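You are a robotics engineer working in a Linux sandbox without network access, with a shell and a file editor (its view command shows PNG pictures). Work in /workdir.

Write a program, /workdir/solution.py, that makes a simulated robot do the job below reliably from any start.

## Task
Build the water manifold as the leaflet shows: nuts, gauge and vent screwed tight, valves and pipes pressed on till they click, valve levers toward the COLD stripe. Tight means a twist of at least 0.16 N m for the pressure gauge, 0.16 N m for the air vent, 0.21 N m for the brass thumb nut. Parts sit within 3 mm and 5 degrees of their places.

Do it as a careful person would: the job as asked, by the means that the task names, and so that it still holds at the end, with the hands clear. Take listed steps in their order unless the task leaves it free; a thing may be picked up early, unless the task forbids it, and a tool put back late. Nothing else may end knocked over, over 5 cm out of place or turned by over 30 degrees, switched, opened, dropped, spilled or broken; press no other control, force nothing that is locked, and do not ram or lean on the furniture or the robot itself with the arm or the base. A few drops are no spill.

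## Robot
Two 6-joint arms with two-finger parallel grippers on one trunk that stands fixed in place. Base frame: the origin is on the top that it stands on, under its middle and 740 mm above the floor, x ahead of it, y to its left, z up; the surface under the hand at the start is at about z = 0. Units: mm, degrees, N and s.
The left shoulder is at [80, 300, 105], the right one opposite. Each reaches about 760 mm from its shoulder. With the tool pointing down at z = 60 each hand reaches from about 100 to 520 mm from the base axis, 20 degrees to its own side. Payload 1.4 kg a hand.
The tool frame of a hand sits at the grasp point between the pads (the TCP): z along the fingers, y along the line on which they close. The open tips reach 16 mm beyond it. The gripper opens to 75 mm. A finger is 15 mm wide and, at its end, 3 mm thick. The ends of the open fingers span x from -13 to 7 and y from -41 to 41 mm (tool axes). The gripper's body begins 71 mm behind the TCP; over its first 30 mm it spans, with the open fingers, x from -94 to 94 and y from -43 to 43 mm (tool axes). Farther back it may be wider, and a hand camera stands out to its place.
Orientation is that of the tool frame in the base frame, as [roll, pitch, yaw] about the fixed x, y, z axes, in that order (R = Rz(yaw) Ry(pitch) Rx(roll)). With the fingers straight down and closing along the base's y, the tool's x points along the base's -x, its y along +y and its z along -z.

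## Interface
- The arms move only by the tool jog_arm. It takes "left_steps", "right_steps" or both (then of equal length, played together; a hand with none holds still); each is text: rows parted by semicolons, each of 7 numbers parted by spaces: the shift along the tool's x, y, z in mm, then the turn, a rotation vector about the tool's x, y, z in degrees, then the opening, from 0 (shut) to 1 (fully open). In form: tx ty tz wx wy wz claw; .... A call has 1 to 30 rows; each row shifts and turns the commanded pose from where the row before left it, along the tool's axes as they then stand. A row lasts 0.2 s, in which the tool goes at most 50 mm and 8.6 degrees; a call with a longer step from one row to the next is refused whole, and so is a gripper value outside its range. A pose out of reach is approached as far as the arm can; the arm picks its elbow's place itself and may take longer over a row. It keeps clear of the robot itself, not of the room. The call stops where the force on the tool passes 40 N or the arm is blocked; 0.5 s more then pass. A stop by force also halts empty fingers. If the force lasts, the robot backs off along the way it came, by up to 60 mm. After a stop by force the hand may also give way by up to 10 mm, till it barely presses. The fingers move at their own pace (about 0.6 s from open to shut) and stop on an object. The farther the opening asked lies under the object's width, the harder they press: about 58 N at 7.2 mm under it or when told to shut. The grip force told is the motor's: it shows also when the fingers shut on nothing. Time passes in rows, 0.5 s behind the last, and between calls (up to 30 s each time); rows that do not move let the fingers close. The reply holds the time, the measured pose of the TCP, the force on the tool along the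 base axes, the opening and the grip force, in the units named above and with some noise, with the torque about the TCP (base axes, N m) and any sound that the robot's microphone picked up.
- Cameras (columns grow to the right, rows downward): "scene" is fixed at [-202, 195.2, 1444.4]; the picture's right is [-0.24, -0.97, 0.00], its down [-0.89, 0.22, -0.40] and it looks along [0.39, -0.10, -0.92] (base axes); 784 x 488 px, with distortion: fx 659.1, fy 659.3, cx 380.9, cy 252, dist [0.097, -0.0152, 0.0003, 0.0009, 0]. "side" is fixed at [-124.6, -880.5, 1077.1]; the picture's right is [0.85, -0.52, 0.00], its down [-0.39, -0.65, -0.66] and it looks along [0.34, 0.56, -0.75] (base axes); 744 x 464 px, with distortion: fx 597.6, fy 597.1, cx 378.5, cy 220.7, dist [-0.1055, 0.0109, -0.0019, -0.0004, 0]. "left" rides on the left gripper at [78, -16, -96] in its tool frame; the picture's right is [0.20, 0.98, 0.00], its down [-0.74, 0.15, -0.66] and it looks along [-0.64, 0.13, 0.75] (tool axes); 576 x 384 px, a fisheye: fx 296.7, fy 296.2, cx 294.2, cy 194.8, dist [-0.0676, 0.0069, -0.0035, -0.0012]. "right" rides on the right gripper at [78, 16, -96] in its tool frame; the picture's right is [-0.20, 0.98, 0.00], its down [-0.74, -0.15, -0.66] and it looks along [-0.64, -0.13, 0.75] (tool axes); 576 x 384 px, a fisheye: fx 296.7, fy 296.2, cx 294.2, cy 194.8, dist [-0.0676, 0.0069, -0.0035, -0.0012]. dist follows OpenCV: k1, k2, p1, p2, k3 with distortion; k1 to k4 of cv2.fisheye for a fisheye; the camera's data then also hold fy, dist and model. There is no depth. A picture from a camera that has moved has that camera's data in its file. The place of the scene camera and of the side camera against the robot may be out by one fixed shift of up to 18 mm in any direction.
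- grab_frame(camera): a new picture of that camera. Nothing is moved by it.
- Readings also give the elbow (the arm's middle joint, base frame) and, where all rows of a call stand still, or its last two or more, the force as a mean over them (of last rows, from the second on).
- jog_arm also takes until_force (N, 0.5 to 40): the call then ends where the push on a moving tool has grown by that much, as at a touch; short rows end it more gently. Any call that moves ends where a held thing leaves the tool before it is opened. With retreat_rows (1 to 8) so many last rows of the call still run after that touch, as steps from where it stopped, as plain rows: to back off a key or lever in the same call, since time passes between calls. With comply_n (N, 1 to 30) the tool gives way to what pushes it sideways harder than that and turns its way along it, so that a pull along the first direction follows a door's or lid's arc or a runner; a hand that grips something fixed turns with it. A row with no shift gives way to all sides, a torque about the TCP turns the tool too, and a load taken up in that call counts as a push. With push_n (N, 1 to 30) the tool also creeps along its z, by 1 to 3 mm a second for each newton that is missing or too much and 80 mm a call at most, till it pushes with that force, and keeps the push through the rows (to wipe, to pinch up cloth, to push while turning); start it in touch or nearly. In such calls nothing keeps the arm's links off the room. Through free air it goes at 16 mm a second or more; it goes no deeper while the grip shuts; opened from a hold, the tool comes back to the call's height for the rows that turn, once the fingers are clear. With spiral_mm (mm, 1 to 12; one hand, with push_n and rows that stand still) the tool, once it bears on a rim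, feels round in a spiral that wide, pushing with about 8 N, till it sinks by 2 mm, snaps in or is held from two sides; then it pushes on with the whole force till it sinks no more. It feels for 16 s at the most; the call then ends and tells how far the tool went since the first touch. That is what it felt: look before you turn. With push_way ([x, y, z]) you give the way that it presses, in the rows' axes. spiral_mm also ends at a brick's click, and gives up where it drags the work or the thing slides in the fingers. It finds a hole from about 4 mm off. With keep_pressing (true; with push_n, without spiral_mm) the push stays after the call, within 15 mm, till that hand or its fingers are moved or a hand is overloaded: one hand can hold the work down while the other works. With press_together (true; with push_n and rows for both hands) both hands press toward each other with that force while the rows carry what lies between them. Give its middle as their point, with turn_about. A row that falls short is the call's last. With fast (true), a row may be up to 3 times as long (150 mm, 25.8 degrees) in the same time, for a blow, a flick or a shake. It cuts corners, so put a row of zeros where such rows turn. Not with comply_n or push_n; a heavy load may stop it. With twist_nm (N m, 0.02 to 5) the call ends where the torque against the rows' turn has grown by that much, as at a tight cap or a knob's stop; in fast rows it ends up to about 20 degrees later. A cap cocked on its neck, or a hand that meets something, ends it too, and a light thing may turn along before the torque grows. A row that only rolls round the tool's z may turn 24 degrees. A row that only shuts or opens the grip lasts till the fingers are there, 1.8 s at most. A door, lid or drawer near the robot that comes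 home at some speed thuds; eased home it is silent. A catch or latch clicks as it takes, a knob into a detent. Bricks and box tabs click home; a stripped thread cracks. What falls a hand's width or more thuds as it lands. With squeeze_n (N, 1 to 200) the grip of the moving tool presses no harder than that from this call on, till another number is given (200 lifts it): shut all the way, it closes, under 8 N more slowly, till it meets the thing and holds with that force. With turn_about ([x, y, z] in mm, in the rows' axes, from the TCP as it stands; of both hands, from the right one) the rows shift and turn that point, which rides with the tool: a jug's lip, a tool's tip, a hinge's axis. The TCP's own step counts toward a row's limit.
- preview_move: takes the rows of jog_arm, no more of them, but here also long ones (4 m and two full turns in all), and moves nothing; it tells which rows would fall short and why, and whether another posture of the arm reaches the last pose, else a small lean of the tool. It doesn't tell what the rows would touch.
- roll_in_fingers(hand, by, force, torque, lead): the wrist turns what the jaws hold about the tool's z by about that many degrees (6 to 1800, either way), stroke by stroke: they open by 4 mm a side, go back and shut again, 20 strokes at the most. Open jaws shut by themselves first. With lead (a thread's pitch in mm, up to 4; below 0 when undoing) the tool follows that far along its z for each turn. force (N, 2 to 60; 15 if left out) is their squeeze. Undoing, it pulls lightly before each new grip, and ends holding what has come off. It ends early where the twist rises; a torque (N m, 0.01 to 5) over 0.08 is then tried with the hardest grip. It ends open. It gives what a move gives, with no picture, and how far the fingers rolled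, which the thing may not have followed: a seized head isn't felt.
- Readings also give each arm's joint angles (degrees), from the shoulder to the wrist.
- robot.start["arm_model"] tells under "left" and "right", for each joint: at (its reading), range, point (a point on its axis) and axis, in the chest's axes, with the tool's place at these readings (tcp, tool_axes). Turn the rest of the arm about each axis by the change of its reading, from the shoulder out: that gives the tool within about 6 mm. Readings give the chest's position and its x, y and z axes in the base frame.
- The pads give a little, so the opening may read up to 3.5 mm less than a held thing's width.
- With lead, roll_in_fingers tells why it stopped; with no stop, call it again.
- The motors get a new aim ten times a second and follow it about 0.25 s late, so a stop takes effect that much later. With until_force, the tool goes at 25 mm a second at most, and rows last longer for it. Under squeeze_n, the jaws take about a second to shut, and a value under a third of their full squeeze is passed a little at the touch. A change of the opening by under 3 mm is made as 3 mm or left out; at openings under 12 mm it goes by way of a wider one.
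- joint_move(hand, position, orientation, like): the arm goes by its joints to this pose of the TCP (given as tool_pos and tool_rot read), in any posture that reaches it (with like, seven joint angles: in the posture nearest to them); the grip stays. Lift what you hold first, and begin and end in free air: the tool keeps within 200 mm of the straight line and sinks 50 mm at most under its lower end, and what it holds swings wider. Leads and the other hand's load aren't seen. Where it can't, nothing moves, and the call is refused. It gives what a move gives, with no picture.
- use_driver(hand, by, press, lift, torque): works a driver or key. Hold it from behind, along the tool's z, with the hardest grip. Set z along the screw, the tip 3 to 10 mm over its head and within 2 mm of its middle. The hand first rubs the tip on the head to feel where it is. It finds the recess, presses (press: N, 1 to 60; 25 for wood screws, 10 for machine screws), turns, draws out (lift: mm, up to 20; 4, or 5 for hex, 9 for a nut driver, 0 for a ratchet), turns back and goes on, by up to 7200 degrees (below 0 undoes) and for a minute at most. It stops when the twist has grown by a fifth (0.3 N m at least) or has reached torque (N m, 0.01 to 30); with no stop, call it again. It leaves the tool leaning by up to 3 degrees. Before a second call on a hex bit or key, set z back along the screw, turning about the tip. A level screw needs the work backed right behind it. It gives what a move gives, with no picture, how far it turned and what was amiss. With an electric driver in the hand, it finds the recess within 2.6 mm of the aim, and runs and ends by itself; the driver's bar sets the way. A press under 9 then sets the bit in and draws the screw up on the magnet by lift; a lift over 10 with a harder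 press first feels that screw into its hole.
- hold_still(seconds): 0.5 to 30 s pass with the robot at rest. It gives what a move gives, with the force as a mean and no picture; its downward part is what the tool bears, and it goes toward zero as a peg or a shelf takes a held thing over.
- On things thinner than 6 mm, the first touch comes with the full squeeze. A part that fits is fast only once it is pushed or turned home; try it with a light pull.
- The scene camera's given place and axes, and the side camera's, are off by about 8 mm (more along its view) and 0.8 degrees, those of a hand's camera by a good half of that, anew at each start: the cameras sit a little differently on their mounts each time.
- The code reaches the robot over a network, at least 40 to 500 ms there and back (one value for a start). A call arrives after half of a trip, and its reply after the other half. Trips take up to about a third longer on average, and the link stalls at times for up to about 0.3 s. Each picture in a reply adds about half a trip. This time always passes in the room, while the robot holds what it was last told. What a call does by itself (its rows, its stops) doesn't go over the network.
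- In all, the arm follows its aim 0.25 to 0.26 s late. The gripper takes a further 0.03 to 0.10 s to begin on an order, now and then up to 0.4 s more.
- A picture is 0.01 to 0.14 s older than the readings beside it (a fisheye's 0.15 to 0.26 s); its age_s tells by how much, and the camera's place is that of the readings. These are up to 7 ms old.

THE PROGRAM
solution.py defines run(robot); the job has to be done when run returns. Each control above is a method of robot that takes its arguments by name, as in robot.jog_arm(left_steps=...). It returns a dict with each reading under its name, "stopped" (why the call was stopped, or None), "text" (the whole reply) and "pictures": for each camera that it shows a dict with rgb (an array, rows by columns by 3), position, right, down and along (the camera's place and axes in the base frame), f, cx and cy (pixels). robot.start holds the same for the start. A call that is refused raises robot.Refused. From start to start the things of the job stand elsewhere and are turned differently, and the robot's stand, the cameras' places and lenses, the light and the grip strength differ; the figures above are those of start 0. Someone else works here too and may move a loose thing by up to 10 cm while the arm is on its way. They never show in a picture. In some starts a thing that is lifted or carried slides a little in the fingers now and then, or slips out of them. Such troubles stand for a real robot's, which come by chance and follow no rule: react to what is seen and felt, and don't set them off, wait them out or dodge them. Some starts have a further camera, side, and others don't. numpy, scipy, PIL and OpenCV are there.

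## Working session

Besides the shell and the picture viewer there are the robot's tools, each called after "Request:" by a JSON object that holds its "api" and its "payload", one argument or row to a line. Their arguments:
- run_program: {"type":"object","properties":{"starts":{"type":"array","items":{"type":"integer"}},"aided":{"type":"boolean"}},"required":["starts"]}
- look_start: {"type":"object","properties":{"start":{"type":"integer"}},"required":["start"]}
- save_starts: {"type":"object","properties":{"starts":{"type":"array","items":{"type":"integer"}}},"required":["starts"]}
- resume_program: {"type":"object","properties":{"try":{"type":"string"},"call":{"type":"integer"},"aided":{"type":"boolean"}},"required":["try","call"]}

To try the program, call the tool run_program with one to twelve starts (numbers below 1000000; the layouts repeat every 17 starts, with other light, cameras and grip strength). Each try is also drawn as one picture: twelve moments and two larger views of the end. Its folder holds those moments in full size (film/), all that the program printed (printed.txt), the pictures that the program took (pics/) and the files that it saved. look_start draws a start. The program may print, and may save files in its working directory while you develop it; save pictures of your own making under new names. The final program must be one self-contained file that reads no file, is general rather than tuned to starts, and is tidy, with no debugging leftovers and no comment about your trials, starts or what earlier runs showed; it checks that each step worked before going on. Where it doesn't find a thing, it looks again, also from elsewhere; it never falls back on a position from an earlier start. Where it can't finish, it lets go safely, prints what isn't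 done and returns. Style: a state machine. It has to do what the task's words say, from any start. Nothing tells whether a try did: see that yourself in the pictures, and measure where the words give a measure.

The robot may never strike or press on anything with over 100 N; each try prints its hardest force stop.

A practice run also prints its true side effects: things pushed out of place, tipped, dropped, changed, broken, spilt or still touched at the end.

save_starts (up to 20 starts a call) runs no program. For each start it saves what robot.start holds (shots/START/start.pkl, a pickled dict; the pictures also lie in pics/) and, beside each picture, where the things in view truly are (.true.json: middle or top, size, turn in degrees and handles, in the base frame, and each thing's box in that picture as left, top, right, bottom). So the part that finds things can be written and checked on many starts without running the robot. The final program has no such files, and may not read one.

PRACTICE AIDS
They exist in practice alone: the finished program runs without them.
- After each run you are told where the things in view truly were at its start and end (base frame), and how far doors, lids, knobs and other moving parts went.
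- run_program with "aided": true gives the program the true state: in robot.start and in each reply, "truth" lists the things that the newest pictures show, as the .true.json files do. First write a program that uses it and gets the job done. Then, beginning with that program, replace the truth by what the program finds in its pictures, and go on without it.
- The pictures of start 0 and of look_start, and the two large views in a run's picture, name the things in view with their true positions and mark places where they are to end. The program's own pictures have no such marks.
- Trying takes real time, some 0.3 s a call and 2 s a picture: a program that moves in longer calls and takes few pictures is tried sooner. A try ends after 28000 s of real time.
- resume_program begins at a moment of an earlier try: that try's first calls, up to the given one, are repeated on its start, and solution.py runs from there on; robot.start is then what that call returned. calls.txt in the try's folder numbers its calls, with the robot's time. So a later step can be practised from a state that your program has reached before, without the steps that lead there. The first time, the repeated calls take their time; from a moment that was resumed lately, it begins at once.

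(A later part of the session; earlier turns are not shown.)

```bash
cd /workdir && ls && wc -l src/*.py
```

```text
build.py
dev
exp
old
pics
runs
shots
solution.py
src
start0
tools
v
   124 src/01_geometry.py
   117 src/02_arm.py
   344 src/03_vision.py
   225 src/04_parts.py
   173 src/05_terrain.py
   301 src/06_hand.py
   175 src/07_recognition.py
   298 src/08_bench.py
   198 src/09_planning.py
   211 src/10_skills.py
   211 src/11_joints.py
   324 src/12_machine.py
  2701 total
```

```bash
cd /workdir && cat src/01_geometry.py src/02_arm.py src/03_vision.py
```

```text
"""Builds the water manifold of the leaflet with two arms and their hand cameras.

Lengths are in mm and angles in degrees. A pose is a 4 x 4 matrix. World poses refer to the
table top; "read" poses are those that the robot reports and takes, which are a little off.
"""
import enum
import functools
import itertools
import time
from dataclasses import dataclass, field

import cv2
import numpy as np
from scipy.spatial import ConvexHull
from scipy.spatial.transform import Rotation

cv2.setNumThreads(1)


# ---------------------------------------------------------------------------------- geometry

UP = np.array([0.0, 0.0, 1.0])


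def norm(v):
    return np.linalg.norm(v, axis=-1)


def unit(v):
    v = np.asarray(v, float)
    return v / (norm(v)[..., None] + 1e-12)


def wrap(angle):
    return (angle + 180.0) % 360.0 - 180.0


def shift(x=0.0, y=0.0, z=0.0):
    T = np.zeros(np.broadcast(x, y, z).shape + (4, 4)) + np.eye(4)
    T[..., 0, 3], T[..., 1, 3], T[..., 2, 3] = x, y, z
    return T


def turn(axis, angle):
    """The pose turned about the x, y or z axis; an array of angles gives an array of poses."""
    i, j = {"x": (1, 2), "y": (2, 0), "z": (0, 1)}[axis]
    a = np.radians(angle)
    T = np.zeros(np.shape(a) + (4, 4)) + np.eye(4)
    T[..., i, i] = T[..., j, j] = np.cos(a)
    T[..., j, i] = np.sin(a)
    T[..., i, j] = -T[..., j, i]
    return T


def twist(x):
    """The pose of a shift x[:3] and a rotation vector x[3:]."""
    T = shift(*x[:3])
    T[:3, :3] = cv2.Rodrigues(np.radians(np.asarray(x[3:], float)))[0]
    return T


def untwist(T):
    return np.r_[T[:3, 3], Rotation.from_matrix(T[:3, :3]).as_rotvec(degrees=True)]


def inv(T):
    out = np.zeros_like(T) + np.eye(4)
    out[..., :3, :3] = np.swapaxes(T[..., :3, :3], -1, -2)
    out[..., :3, 3:] = -out[..., :3, :3] @ T[..., :3, 3:]
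    return out


def apply(T, points):
    """Points carried by a pose, or an array of points carried by each of many poses."""
    moved = np.asarray(points, float) @ np.swapaxes(T[..., :3, :3], -1, -2)
    return moved + (T[:3, 3] if T.ndim == 2 else T[..., None, :3, 3])


def gap(A, B):
    """Distance and angle between two poses."""
    d = untwist(inv(A) @ B)
    return norm(d[:3]), norm(d[3:])


def angle_between(a, b):
    return np.degrees(np.arccos(np.clip((unit(a) * unit(b)).sum(-1), -1.0, 1.0)))


def heading(v):
    return np.degrees(np.arctan2(v[..., 1], v[..., 0]))


def levelled(T):
    """The pose set flat on the table."""
    return shift(*T[:2, 3]) @ turn("z", heading(T[:3, 0]))


def turned_about(point, rotvec):
    """The world motion that turns things about a point."""
    return shift(*point) @ twist(np.r_[0, 0, 0, rotvec]) @ shift(*-np.asarray(point))


def swing(a, b):
    """The shortest rotation vector that takes direction a to direction b."""
    return unit(np.cross(a, b)) * angle_between(a, b)


def grid(*axes):
    return np.array(list(itertools.product(*axes)), float)


def ring(radius, z, count, centre=(0.0, 0.0), phase=0.0):
    a = np.radians(phase + np.arange(count) * 360.0 / count)
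    return np.c_[centre[0] + radius * np.cos(a), centre[1] + radius * np.sin(a), np.full(count, z)]


def thinned(points, spacing):
    """Some of the points, no two closer than the spacing, the outermost first."""
    points = points[np.argsort(-norm(points - points.mean(0)))]
    kept = []
    while len(points):
        kept.append(points[0])
        points = points[norm(points - points[0]) > spacing]
    return np.array(kept)


# -------------------------------------------------------------------------------- kinematics

SIDE = {"left": 1, "right": -1}
LIMITS = np.array([[-148, 173], [-88, 118], [2, 175], [-88, 88], [2, 178], [-118, 118]], float)
UPPER_ARM, FOREARM, FOREARM_BEND = 264.0, np.hypot(245, 60), np.degrees(np.arctan2(60, 245))
WRIST_LINK = 73.9
TOOL = np.array([44.0, 0.0, 166.3])
HOME = np.array([0.0, 25.0, 75.0, 81.0, 90.0, 0.0])
LINK_MASSES = ((1, 1.3, (0, 0, 130)), (2, 1.0, (-50, 0, 130)), (3, 0.45, (0, 0, 50)),
               (4, 0.4, (0, 0, 20)), (5, 0.75, (5, 0, 75)))


def shoulder(side):
    return np.array([60.0, 300.0 * side, 105.0])


def link_frames(side, q):
    """The poses of the six links and of the tool."""
    q = np.moveaxis(np.asarray(q, float), -1, 0)
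    steps = (shift(*shoulder(side)) @ turn("z", -side * q[0]),
             shift(20) @ turn("y", q[1]),
             shift(z=UPPER_ARM) @ turn("y", q[2]),
             shift(-60, 0, 245) @ turn("y", q[3]),
             shift(z=WRIST_LINK) @ turn("x", -side * (q[4] - 90)),
             turn("z", -side * q[5]),
             shift(*TOOL))
    return list(itertools.accumulate(steps, np.matmul))


def forward(side, q):
    return link_frames(side, q)[-1]


def inverse(side, T):
    """The joint angles for tool poses; NaN where they are out of reach."""
    wrist = T[..., :3, 3] - T[..., :3, :3] @ TOOL - shoulder(side)
    azimuth = heading(wrist)
    R = turn("z", -azimuth) @ T
    lean = -np.degrees(np.arcsin(np.clip(R[..., 1, 2], -1, 1)))
    pitch = np.arctan2(R[..., 0, 2], R[..., 2, 2]) % (2 * np.pi)
    roll = heading((turn("x", -lean) @ turn("y", -np.degrees(pitch)) @ R)[..., 0])
    r = norm(wrist[..., :2]) - 20 - WRIST_LINK * np.sin(pitch)
    h = wrist[..., 2] - WRIST_LINK * np.cos(pitch)
    cosine = (r * r + h * h - UPPER_ARM ** 2 - FOREARM ** 2) / (2 * UPPER_ARM * FOREARM)
    bend = np.arccos(np.where(np.abs(cosine) <= 1, cosine, np.nan))
    q2 = np.degrees(np.arctan2(r, h)
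                    - np.arctan2(FOREARM * np.sin(bend), UPPER_ARM + FOREARM * np.cos(bend)))
    q3 = np.degrees(bend) + FOREARM_BEND
    return np.stack([-side * azimuth, q2, q3, np.degrees(pitch) - q2 - q3,
                     90 - side * lean, -side * roll], -1)


def margin(q):
    """How far the joints are from their nearest limit."""
    return np.nan_to_num(np.minimum(q - LIMITS[:, 0], LIMITS[:, 1] - q).min(-1), nan=-99.0)


def joint_axes(side, frames):
    signs = (-side, 1, 1, 1, -side, -side)
    return np.array([s * F[:3, k] for F, k, s in zip(frames, (2, 1, 1, 1, 0, 2), signs)])


def jacobian(side, q, point):
    """For each joint, how a point of the tool moves (m) and turns when that joint turns by 1 rad."""
    frames = link_frames(side, q)
    axes, pivots = joint_axes(side, frames), np.array([F[:3, 3] for F in frames[:6]])
    return np.c_[np.cross(axes, (apply(frames[6], point) - pivots) / 1000), axes]


def gravity_torque(side, q):
    frames = link_frames(side, q)
    axes, pivots = joint_axes(side, frames), np.array([F[:3, 3] for F in frames[:6]])
    torque = np.zeros(6)
    for link, mass, centre in LINK_MASSES:
        arm = (apply(frames[link], centre) - pivots)[:link + 1] / 1000
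        torque[:link + 1] += 9.81 * mass * (arm[:, 1] * -axes[:link + 1, 0]
                                            + arm[:, 0] * axes[:link + 1, 1])
    return torque


class Arm:
    """An arm as it truly is: its joints' zeros, its stand and its tool's length are a little off."""

    USUAL = np.array([-0.15, 0.25, -0.2, 0, -0.2, 0.15, 0, 0.8, 1.8, 0, -0.65, -1.4])
    SPREAD = np.array([0.35, 0.6, 0.45, 2.3, 0.8, 1.8, 1.5, 1.2, 1.5, 0.4, 0.55, 0.7])
    FLEX = np.array([0, 0.02, 0.13, 0, 0, 0])
    PLAY = np.array([0.13, 0, 0, 0.14, 0.14, 0.14])

    def __init__(self, side, errors=USUAL):
        self.side, self.tip = side, shift(z=errors[11])
        self.zeros = errors[:6] + self.sag(HOME, 0.0)
        tilt = turned_about(shoulder(side), np.r_[errors[9:11], 0])
        astray = tilt @ forward(side, HOME + self.zeros) @ self.tip - forward(side, HOME)
        self.stand = shift(*(errors[6:9] * [1, side, 1] - astray[:3, 3])) @ tilt
        self.offsets = errors[:6]

    def sag(self, q, slack):
        """How far the links lie from their motors; slack is the first joint's, from -1 to 1."""
        torque = gravity_torque(self.side, q)
        return self.FLEX * torque + self.PLAY * np.r_[slack, np.tanh(torque[1:] / 0.1)]

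    def frames(self, q):
        """World poses of the links and the tool for many joint readings, good for planning."""
        return [self.stand @ F for F in link_frames(self.side, q + self.zeros)]

    def solve(self, T):
        """Joint readings for many world poses of the tool, good for planning."""
        return inverse(self.side, inv(self.stand) @ T @ inv(self.tip)) - self.zeros

    def tool(self, q, slack=0.0):
        return self.stand @ forward(self.side, q + self.offsets + self.sag(q, slack)) @ self.tip

    def exact(self, T, slack=0.0):
        q = self.solve(T)
        return q + self.zeros - self.offsets - self.sag(q, slack)


# ------------------------------------------------------------------------------------ vision

WOOD, GREY, BLACK, RED, BLUE, BRASS, COPPER = range(7)


def sigmoid(x):
    return 1 / (1 + np.exp(np.clip(-x, -30, 30)))


def wood_tone(pictures):
    """The table's tint and brightness, against which all colours are judged."""
    small = [cv2.GaussianBlur(rgb, (0, 0), 1.5)[::4, ::4].reshape(-1, 3) for rgb in pictures]
    r, g, b = np.log(np.vstack(small).astype(np.float32) + 4).T
    warmth = 0.5 * (r - g) - 0.86 * (b - g)
    wood = (g > 3.9) & (warmth > 0.17) & (warmth < 0.55) & (r - g < 0.35)
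    return np.median(np.c_[r - g, b - g, g][wood if wood.any() else slice(None)], 0)


def classify(rgb, tone):
    """For each pixel, how likely each of the seven colours is."""
    r, g, b = np.moveaxis(np.log(cv2.GaussianBlur(rgb.astype(np.float32), (0, 0), 0.6) + 4), -1, 0)
    u, v, light = r - g - tone[0], b - g - tone[1], g - tone[2]
    cool, hue = -0.5 * u + 0.86 * v, np.degrees(np.arctan2(-v, u))
    warm = sigmoid((np.maximum(np.maximum(u, -v), 0.75 * (u - v)) - 0.25) / 0.04)
    red, brass = sigmoid((26 - hue) / 4), sigmoid((hue - 63) / 3)
    blue = (1 - warm) * sigmoid((cool - 0.52) / 0.06)
    dark = sigmoid((-0.5 - light) / 0.1)
    rest = 1 - warm - blue
    neutral = rest * sigmoid((cool - 0.1 + 0.05 * dark) / 0.025)
    return np.stack([rest - neutral, neutral * (1 - dark), neutral * dark, warm * red, blue,
                     warm * brass, warm * (1 - red) * (1 - brass)], -1)


def sample(image, uv):
    """Bilinear values of an image at a two-dimensional array of pixel places."""
    uv = uv.astype(np.float32)
    return cv2.remap(image, uv[..., 0], uv[..., 1], cv2.INTER_LINEAR,
                     borderMode=cv2.BORDER_REPLICATE)


def given_pose(picture):
    u, _, v = np.linalg.svd(np.array([picture[k] for k in ("right", "down", "along")]).T)
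    T = shift(*picture["position"])
    T[:3, :3] = u @ v
    return T


class View:
    """A picture with its lens, its pose and the bodies that hide things in it."""

    def __init__(self, picture, pose, tone):
        self.rgb, self.pose, self.tone, self.cover = picture["rgb"], pose, tone, []
        self.focal = np.array([picture["f"], picture.get("fy", picture["f"])])
        self.centre = np.array([picture["cx"], picture["cy"]])
        self.fisheye = picture.get("model") == "fisheye"
        self.dist = np.array(picture.get("dist", [0] * 5), float)
        self.set_colours(classify(self.rgb, tone))

    def set_colours(self, chances):
        self.chances = (255 * chances + 0.5).clip(0, 255).astype(np.uint8)
        self.layers = [np.ascontiguousarray(c) for c in np.split(self.chances, [4], -1)]

    @property
    def eye(self):
        return self.pose[:3, 3]

    def pixel(self, X):
        """Pixel places of points in the camera's frame."""
        x, y, z, k = X[..., 0], X[..., 1], X[..., 2], self.dist
        if self.fisheye:
            r = np.hypot(x, y) + 1e-9
            t = np.arctan2(r, z)
            s = np.minimum(t * t, 2.0)
            gain = t * (1 + s * (k[0] + s * (k[1] + s * (k[2] + s * k[3])))) / r
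            return np.stack([x * gain, y * gain], -1) * self.focal + self.centre
        x, y = x / np.maximum(z, 1e-3), y / np.maximum(z, 1e-3)
        s = np.minimum(x * x + y * y, 2.0)
        gain = 1 + s * (k[0] + s * (k[1] + s * k[4]))
        return np.stack([x * gain + 2 * k[2] * x * y + k[3] * (s + 2 * x * x),
                         y * gain + 2 * k[3] * x * y + k[2] * (s + 2 * y * y)],
                        -1) * self.focal + self.centre

    def project(self, points):
        return self.pixel(apply(inv(self.pose), points))

    def rays(self, uv):
        """World directions through pixel places."""
        m, k = (np.asarray(uv, float) - self.centre) / self.focal, self.dist
        if self.fisheye:
            t = d = norm(m)[..., None] + 1e-9
            for _ in range(8):
                s = np.minimum(t * t, 2.0)
                t = d / (1 + s * (k[0] + s * (k[1] + s * (k[2] + s * k[3]))))
            X = np.concatenate([m / d * np.sin(t), np.cos(t)], -1)
        else:
            X = np.concatenate([m, np.ones_like(m[..., :1])], -1)
            for _ in range(12):
                X[..., :2] += (uv - self.pixel(X)) / self.focal
        return unit(X) @ self.pose[:3, :3].T

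    def on_level(self, uv, z):
        d = self.rays(uv)
        return self.eye + d * ((z - self.eye[2]) / np.minimum(d[..., 2], -0.02))[..., None]

    def inside(self, uv, pad=3):
        height, width = self.rgb.shape[:2]
        ok = ((uv > pad) & (uv < np.array([width, height]) - 1 - pad)).all(-1)
        return ok & (norm(uv - self.centre) < 281 - pad) if self.fisheye else ok

    def colours(self, uv):
        return np.concatenate([sample(layer, uv) for layer in self.layers], -1) / np.float32(255)

    def mask(self, bodies, grow=0):
        """The pixels that some bodies cover."""
        out = np.zeros(self.rgb.shape[:2], np.uint8)
        for solids, T in bodies:
            seen = inv(self.pose) @ T
            for solid in solids:
                for piece in solid.pieces:
                    X = apply(seen, piece)
                    X = X[X[:, 2] > 0.1 * norm(X)]
                    if len(X) > 2:
                        corners = cv2.convexHull(self.pixel(X).round().astype(np.int32))
                        cv2.fillConvexPoly(out, corners, 1)
        return cv2.dilate(out, np.ones((2 * grow + 1,) * 2, np.uint8)) > 0

    def edges(self, uv, outline, reach):
        """How far along its normal each outline point's edge lies, and how clear that edge is."""
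        normal, rows = outline.normal, np.arange(len(uv))
        stride, width = max(1.0, reach / 10), 3
        half = int(np.ceil(reach / stride))
        along = (np.arange(-half - width, half + width) + 0.5) * stride
        chance = self.colours(uv[:, None] + normal[:, None] * along[:, None])
        inner = chance[rows, :, outline.inner]
        outer = np.where(outline.outer[:, None] < 0, 1 - inner,
                         0.7 * chance[rows, :, outline.outer] + 0.3 * (1 - inner))
        total = np.pad(np.cumsum(inner - outer, 1), ((0, 0), (1, 0)))
        step = (2 * total[:, width:-width] - total[:, :-2 * width] - total[:, 2 * width:]) / (2 * width)
        offsets = np.arange(-half, half + 1) * stride
        best = np.argmax(step * np.exp(-0.5 * (offsets / reach) ** 2), 1)
        offset, clarity = offsets[best], np.clip(step[rows, best], 0, 1)
        if stride > 1:
            return offset, clarity
        along = offset[:, None] + np.arange(-3.5, 3.6, 0.5)
        shade = sample(self.rgb, uv[:, None] + normal[:, None] * along[..., None]).astype(float)
        change = shade[:, -5:].mean(1) - shade[:, :5].mean(1)
        profile = (shade * unit(change)[:, None]).sum(2)
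        slope = profile[:, 3:] - profile[:, :-3]
        j = 2 + np.argmax(slope[:, 2:-2], 1)
        before, peak, after = slope[rows, j - 1], slope[rows, j], slope[rows, j + 1]
        fine = np.clip(0.5 * (before - after) / np.minimum(before - 2 * peak + after, -1e-6), -1, 1)
        contrast = norm(change) ** 2
        return offset + (j + fine) * 0.5 - 2.75, clarity * contrast / (contrast + 225)


class Solid:
    """A convex piece of one colour. Only traced pieces give edges to look for."""

    def __init__(self, points, colour, traced=True):
        hull = ConvexHull(points)
        P = self.points = hull.points
        self.colour, self.traced = colour, traced
        _, first, face = np.unique(np.round(hull.equations, 4) + 0.0, axis=0,
                                   return_index=True, return_inverse=True)
        self.planes, self.triangles = hull.equations[first], P[hull.simplices]
        self.normals = hull.equations[:, :3]
        edges = np.array([(*np.delete(hull.simplices[i], k), face[i], face[j])
                          for i, near in enumerate(hull.neighbors) for k, j in enumerate(near)
                          if face[i] < face[j]])
        self.ends, self.faces = edges[:, :2], edges[:, 2:]
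        self.middle = (P.min(0) + P.max(0)) / 2
        self.radius = norm(P - self.middle).max()
        self.pieces = self.cut(40.0)

    def placed(self, T):
        return Solid(apply(T, self.points), self.colour, self.traced)

    def cut(self, length):
        """The corners of slices no longer than the given length."""
        axis = np.ptp(self.points, axis=0).argmax()
        low, high = self.points[:, axis].min(), self.points[:, axis].max()
        count = int(np.ceil((high - low) / length))
        if count == 1:
            return [self.points]
        a, b = self.points[self.ends[:, 0]], self.points[self.ends[:, 1]]
        span = (b - a)[:, axis] + 1e-9
        pieces = []
        for start, end in itertools.pairwise(np.linspace(low, high, count + 1)):
            t = np.clip((np.array([[start], [end]]) - a[:, axis]) / span, 0, 1)
            P = (a + (b - a) * t[..., None]).reshape(-1, 3)
            P = P[(P[:, axis] > start - 1e-3) & (P[:, axis] < end + 1e-3)]
            pieces.append(np.unique(P.round(2), axis=0))
        return pieces


def box(x, y, z, colour, traced=True):
    return Solid(grid(x, y, z), colour, traced)


def drum(width, z, colour, at=np.eye(4), sides=20, phase=0.0, traced=True):
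    """A cylinder along z, or a cone if two widths are given."""
    widths = np.broadcast_to(width, 2) * (1.008 if sides > 8 else 1.0)
    points = np.vstack([ring(w / 2, level, sides, phase=phase) for w, level in zip(widths, z)])
    return Solid(apply(at, points), colour, traced)


class Skin:
    """Points spread evenly over the outside of some solids, with their normals and colours."""

    WAYS = unit([way for way in grid(*[range(-2, 3)] * 3) if np.abs(way).max() == 2])

    def __init__(self, solids, spacing):
        chance, found = np.random.default_rng(0), []
        for solid in solids:
            a, b, c = np.moveaxis(solid.triangles, 1, 0)
            areas = np.cumsum(norm(np.cross(b - a, c - a))) / 2 / spacing ** 2
            weight = 2.0 if solid.colour in (GREY, WOOD) and areas[-1] > 300 else 1.0
            k = np.searchsorted(areas, np.arange(0.5, areas[-1], weight ** 3))
            shares = chance.dirichlet(np.ones(3), len(k))
            P, N = (solid.triangles[k] * shares[..., None]).sum(1), solid.normals[k]
            outside = np.all([((P + out * N) @ s.planes[:, :3].T + s.planes[:, 3]).max(1) > 0
                              for s in solids for out in (0.05, 0.6)], 0)
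            if solid.colour != WOOD:
                found.append(np.c_[P, N, np.full((len(k), 2), (solid.colour, weight ** 3 * spacing ** 2))][outside])
        found = np.vstack(found)
        self.points, self.normals, self.areas = found[:, :3], found[:, 3:6], found[:, 7]
        self.colours, self.solids = found[:, 6].astype(int), solids

    @functools.cache
    def exposed(self, way):
        """Which points the solids themselves do not hide from one of the ways."""
        eye = 2000 * self.WAYS[way]
        hidden = cast([(self.solids, np.eye(4))], eye, unit(self.points - eye))[0] < norm(self.points - eye) - 1
        return ~hidden | (self.normals @ self.WAYS[way] < 0.05)


def cast(bodies, eye, rays):
    """Depth, colour and body number of what each ray hits first."""
    depth, colour, owner = np.full(len(rays), 1e9), np.full(len(rays), -1), np.full(len(rays), -1)
    for number, (solids, T) in enumerate(bodies):
        origin, d = (eye - T[:3, 3]) @ T[:3, :3], rays @ T[:3, :3]
        middles = np.array([s.middle for s in solids]) - origin
        spare = norm(middles) ** 2 - np.array([s.radius for s in solids]) ** 2
        near = (middles @ d.T > np.sqrt(np.maximum(spare, 0))[:, None]) | (spare < 0)[:, None]
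        for k in np.flatnonzero(near.any(1)):
            planes, i = solids[k].planes, np.flatnonzero(near[k])
            slope = planes[:, :3] @ d[i].T
            t = -(planes[:, :3] @ origin + planes[:, 3])[:, None] / np.where(
                np.abs(slope) < 1e-12, 1e-12, slope)
            leaving = slope > -1e-12
            enter, leave = np.where(leaving, -1e9, t).max(0), np.where(leaving, t, 1e9).min(0)
            hit = (enter < leave) & (enter > 0) & (enter < depth[i])
            depth[i[hit]], colour[i[hit]], owner[i[hit]] = enter[hit], solids[k].colour, number
    return depth, colour, owner


@dataclass
class Outline:
    """Points of a body where two colours meet in a view, with their normals in the picture."""
    points: np.ndarray
    normal: np.ndarray
    inner: np.ndarray
    outer: np.ndarray


def trace(view, solids, T, others, spacing):
    seen = inv(view.pose) @ T
    eye = inv(seen)[:3, 3]
    ends, owner = [], []
    for k, solid in enumerate(solids):
        if solid.traced:
            front = (solid.planes[:, :3] @ eye + solid.planes[:, 3] > 0)[solid.faces]
            ends.append(solid.points[solid.ends[front[:, 0] != front[:, 1]]])
            owner += [k] * len(ends[-1])
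    a, b = np.moveaxis(np.vstack(ends), 1, 0)
    counts = np.radians(angle_between(a - eye, b - eye)) * view.focal[0] / spacing
    starts = np.r_[0, np.cumsum(counts)]
    marks = np.arange(0.5, starts[-1])
    edge = np.searchsorted(starts, marks) - 1
    P = a[edge] + (b - a)[edge] * ((marks - starts[edge]) / counts[edge])[:, None]
    X = apply(seen, P)
    uv = view.pixel(X)
    ok = view.inside(uv) & (X[:, 2] > 5)
    P, uv, depth, along, owner = P[ok], uv[ok], norm(X[ok]), (b - a)[edge[ok]], np.array(owner, int)[edge[ok]]
    out = unit(np.cross(P - eye, along))
    out *= np.sign(((P - np.array([s.middle for s in solids])[owner]) * out).sum(1))[:, None]
    normal = unit((view.pixel(apply(seen, P + along * 1e-3)) - uv)[:, ::-1] * [1, -1])
    normal *= np.sign(((view.pixel(apply(seen, P + out * 0.1)) - uv) * normal).sum(1))[:, None]
    pixel_size = (depth / view.focal[0])[:, None]
    rays = unit(np.vstack([P + out * pixel_size * k - eye for k in (-0.15, -1.6, 0.9, 2.2)]))
    hits = cast([(solids, T), *view.cover, *others], view.eye, rays @ T[:3, :3].T)
    far, colour, body = (h.reshape(4, -1) for h in hits)
    inner = np.array([s.colour for s in solids])[owner]
    ok = ((body[0] == 0) & (far[0] > depth - 4) & (colour[0] == inner) & (colour[1] == inner)
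          & (colour[2] != inner) & (colour[3] == colour[2]))
    return Outline(P[ok], normal[ok], inner[ok], colour[2][ok])


def outline_slopes(view, T, outline):
    """Pixel places of an outline, and how its points move along their normals with the pose."""
    seen = inv(view.pose) @ T
    X = apply(seen, outline.points)
    uv = view.pixel(X)
    G = np.stack([((view.pixel(X + 0.01 * seen[:3, k]) - uv) * outline.normal).sum(1) * 100
                  for k in range(3)], 1)
    return uv, np.c_[G, np.radians(np.cross(outline.points, G))]


@dataclass
class Fit:
    """A fitted pose, what the picture tells about it, and the share of edges that were found."""
    pose: np.ndarray
    information: np.ndarray
    score: float = 0.0
    count: int = 0


def belief(T, place, angle, axes=np.eye(4)):
    """The information matrix of spreads that are given along the axes of another pose."""
    R = np.kron(np.eye(2), axes[:3, :3].T @ T[:3, :3])
    spreads = np.r_[np.broadcast_to(place, 3), np.broadcast_to(angle, 3)]
    return R.T @ np.diag(spreads ** -2.0) @ R


def fit(view, solids, T, prior, others=(), reaches=(8, 4, 2), anchor=None):
    """Moves a body from pose T until its outline lies on the picture's edges."""
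    anchor = T if anchor is None else anchor
    for reach in reaches:
        outline = trace(view, solids, T, others, 4.5 if reach > 5 else 3.0)
        if len(outline.points) < 8:
            return Fit(T, np.zeros((6, 6)))
        for _ in range(2):
            uv, J = outline_slopes(view, T, outline)
            offset, clarity = view.edges(uv, outline, reach)
            clarity, x, away = clarity * (clarity > 0.15), np.zeros(6), untwist(inv(anchor) @ T)
            for scale in reach * np.array([0.6, 0.4, 0.25, 0.25]):
                weight = clarity / ((1 + ((offset - J @ x) / scale) ** 2) * max(1.0, scale)) ** 2
                information = (J.T * weight) @ J
                x = np.linalg.solve(information + prior, J.T @ (weight * offset) - prior @ away)
            T = T @ twist(x)
    found = np.minimum(2 * clarity, 1) * np.exp(-0.5 * ((offset - J @ x) / 0.9) ** 2)
    return Fit(T, information, float(found.mean()), len(found))
```

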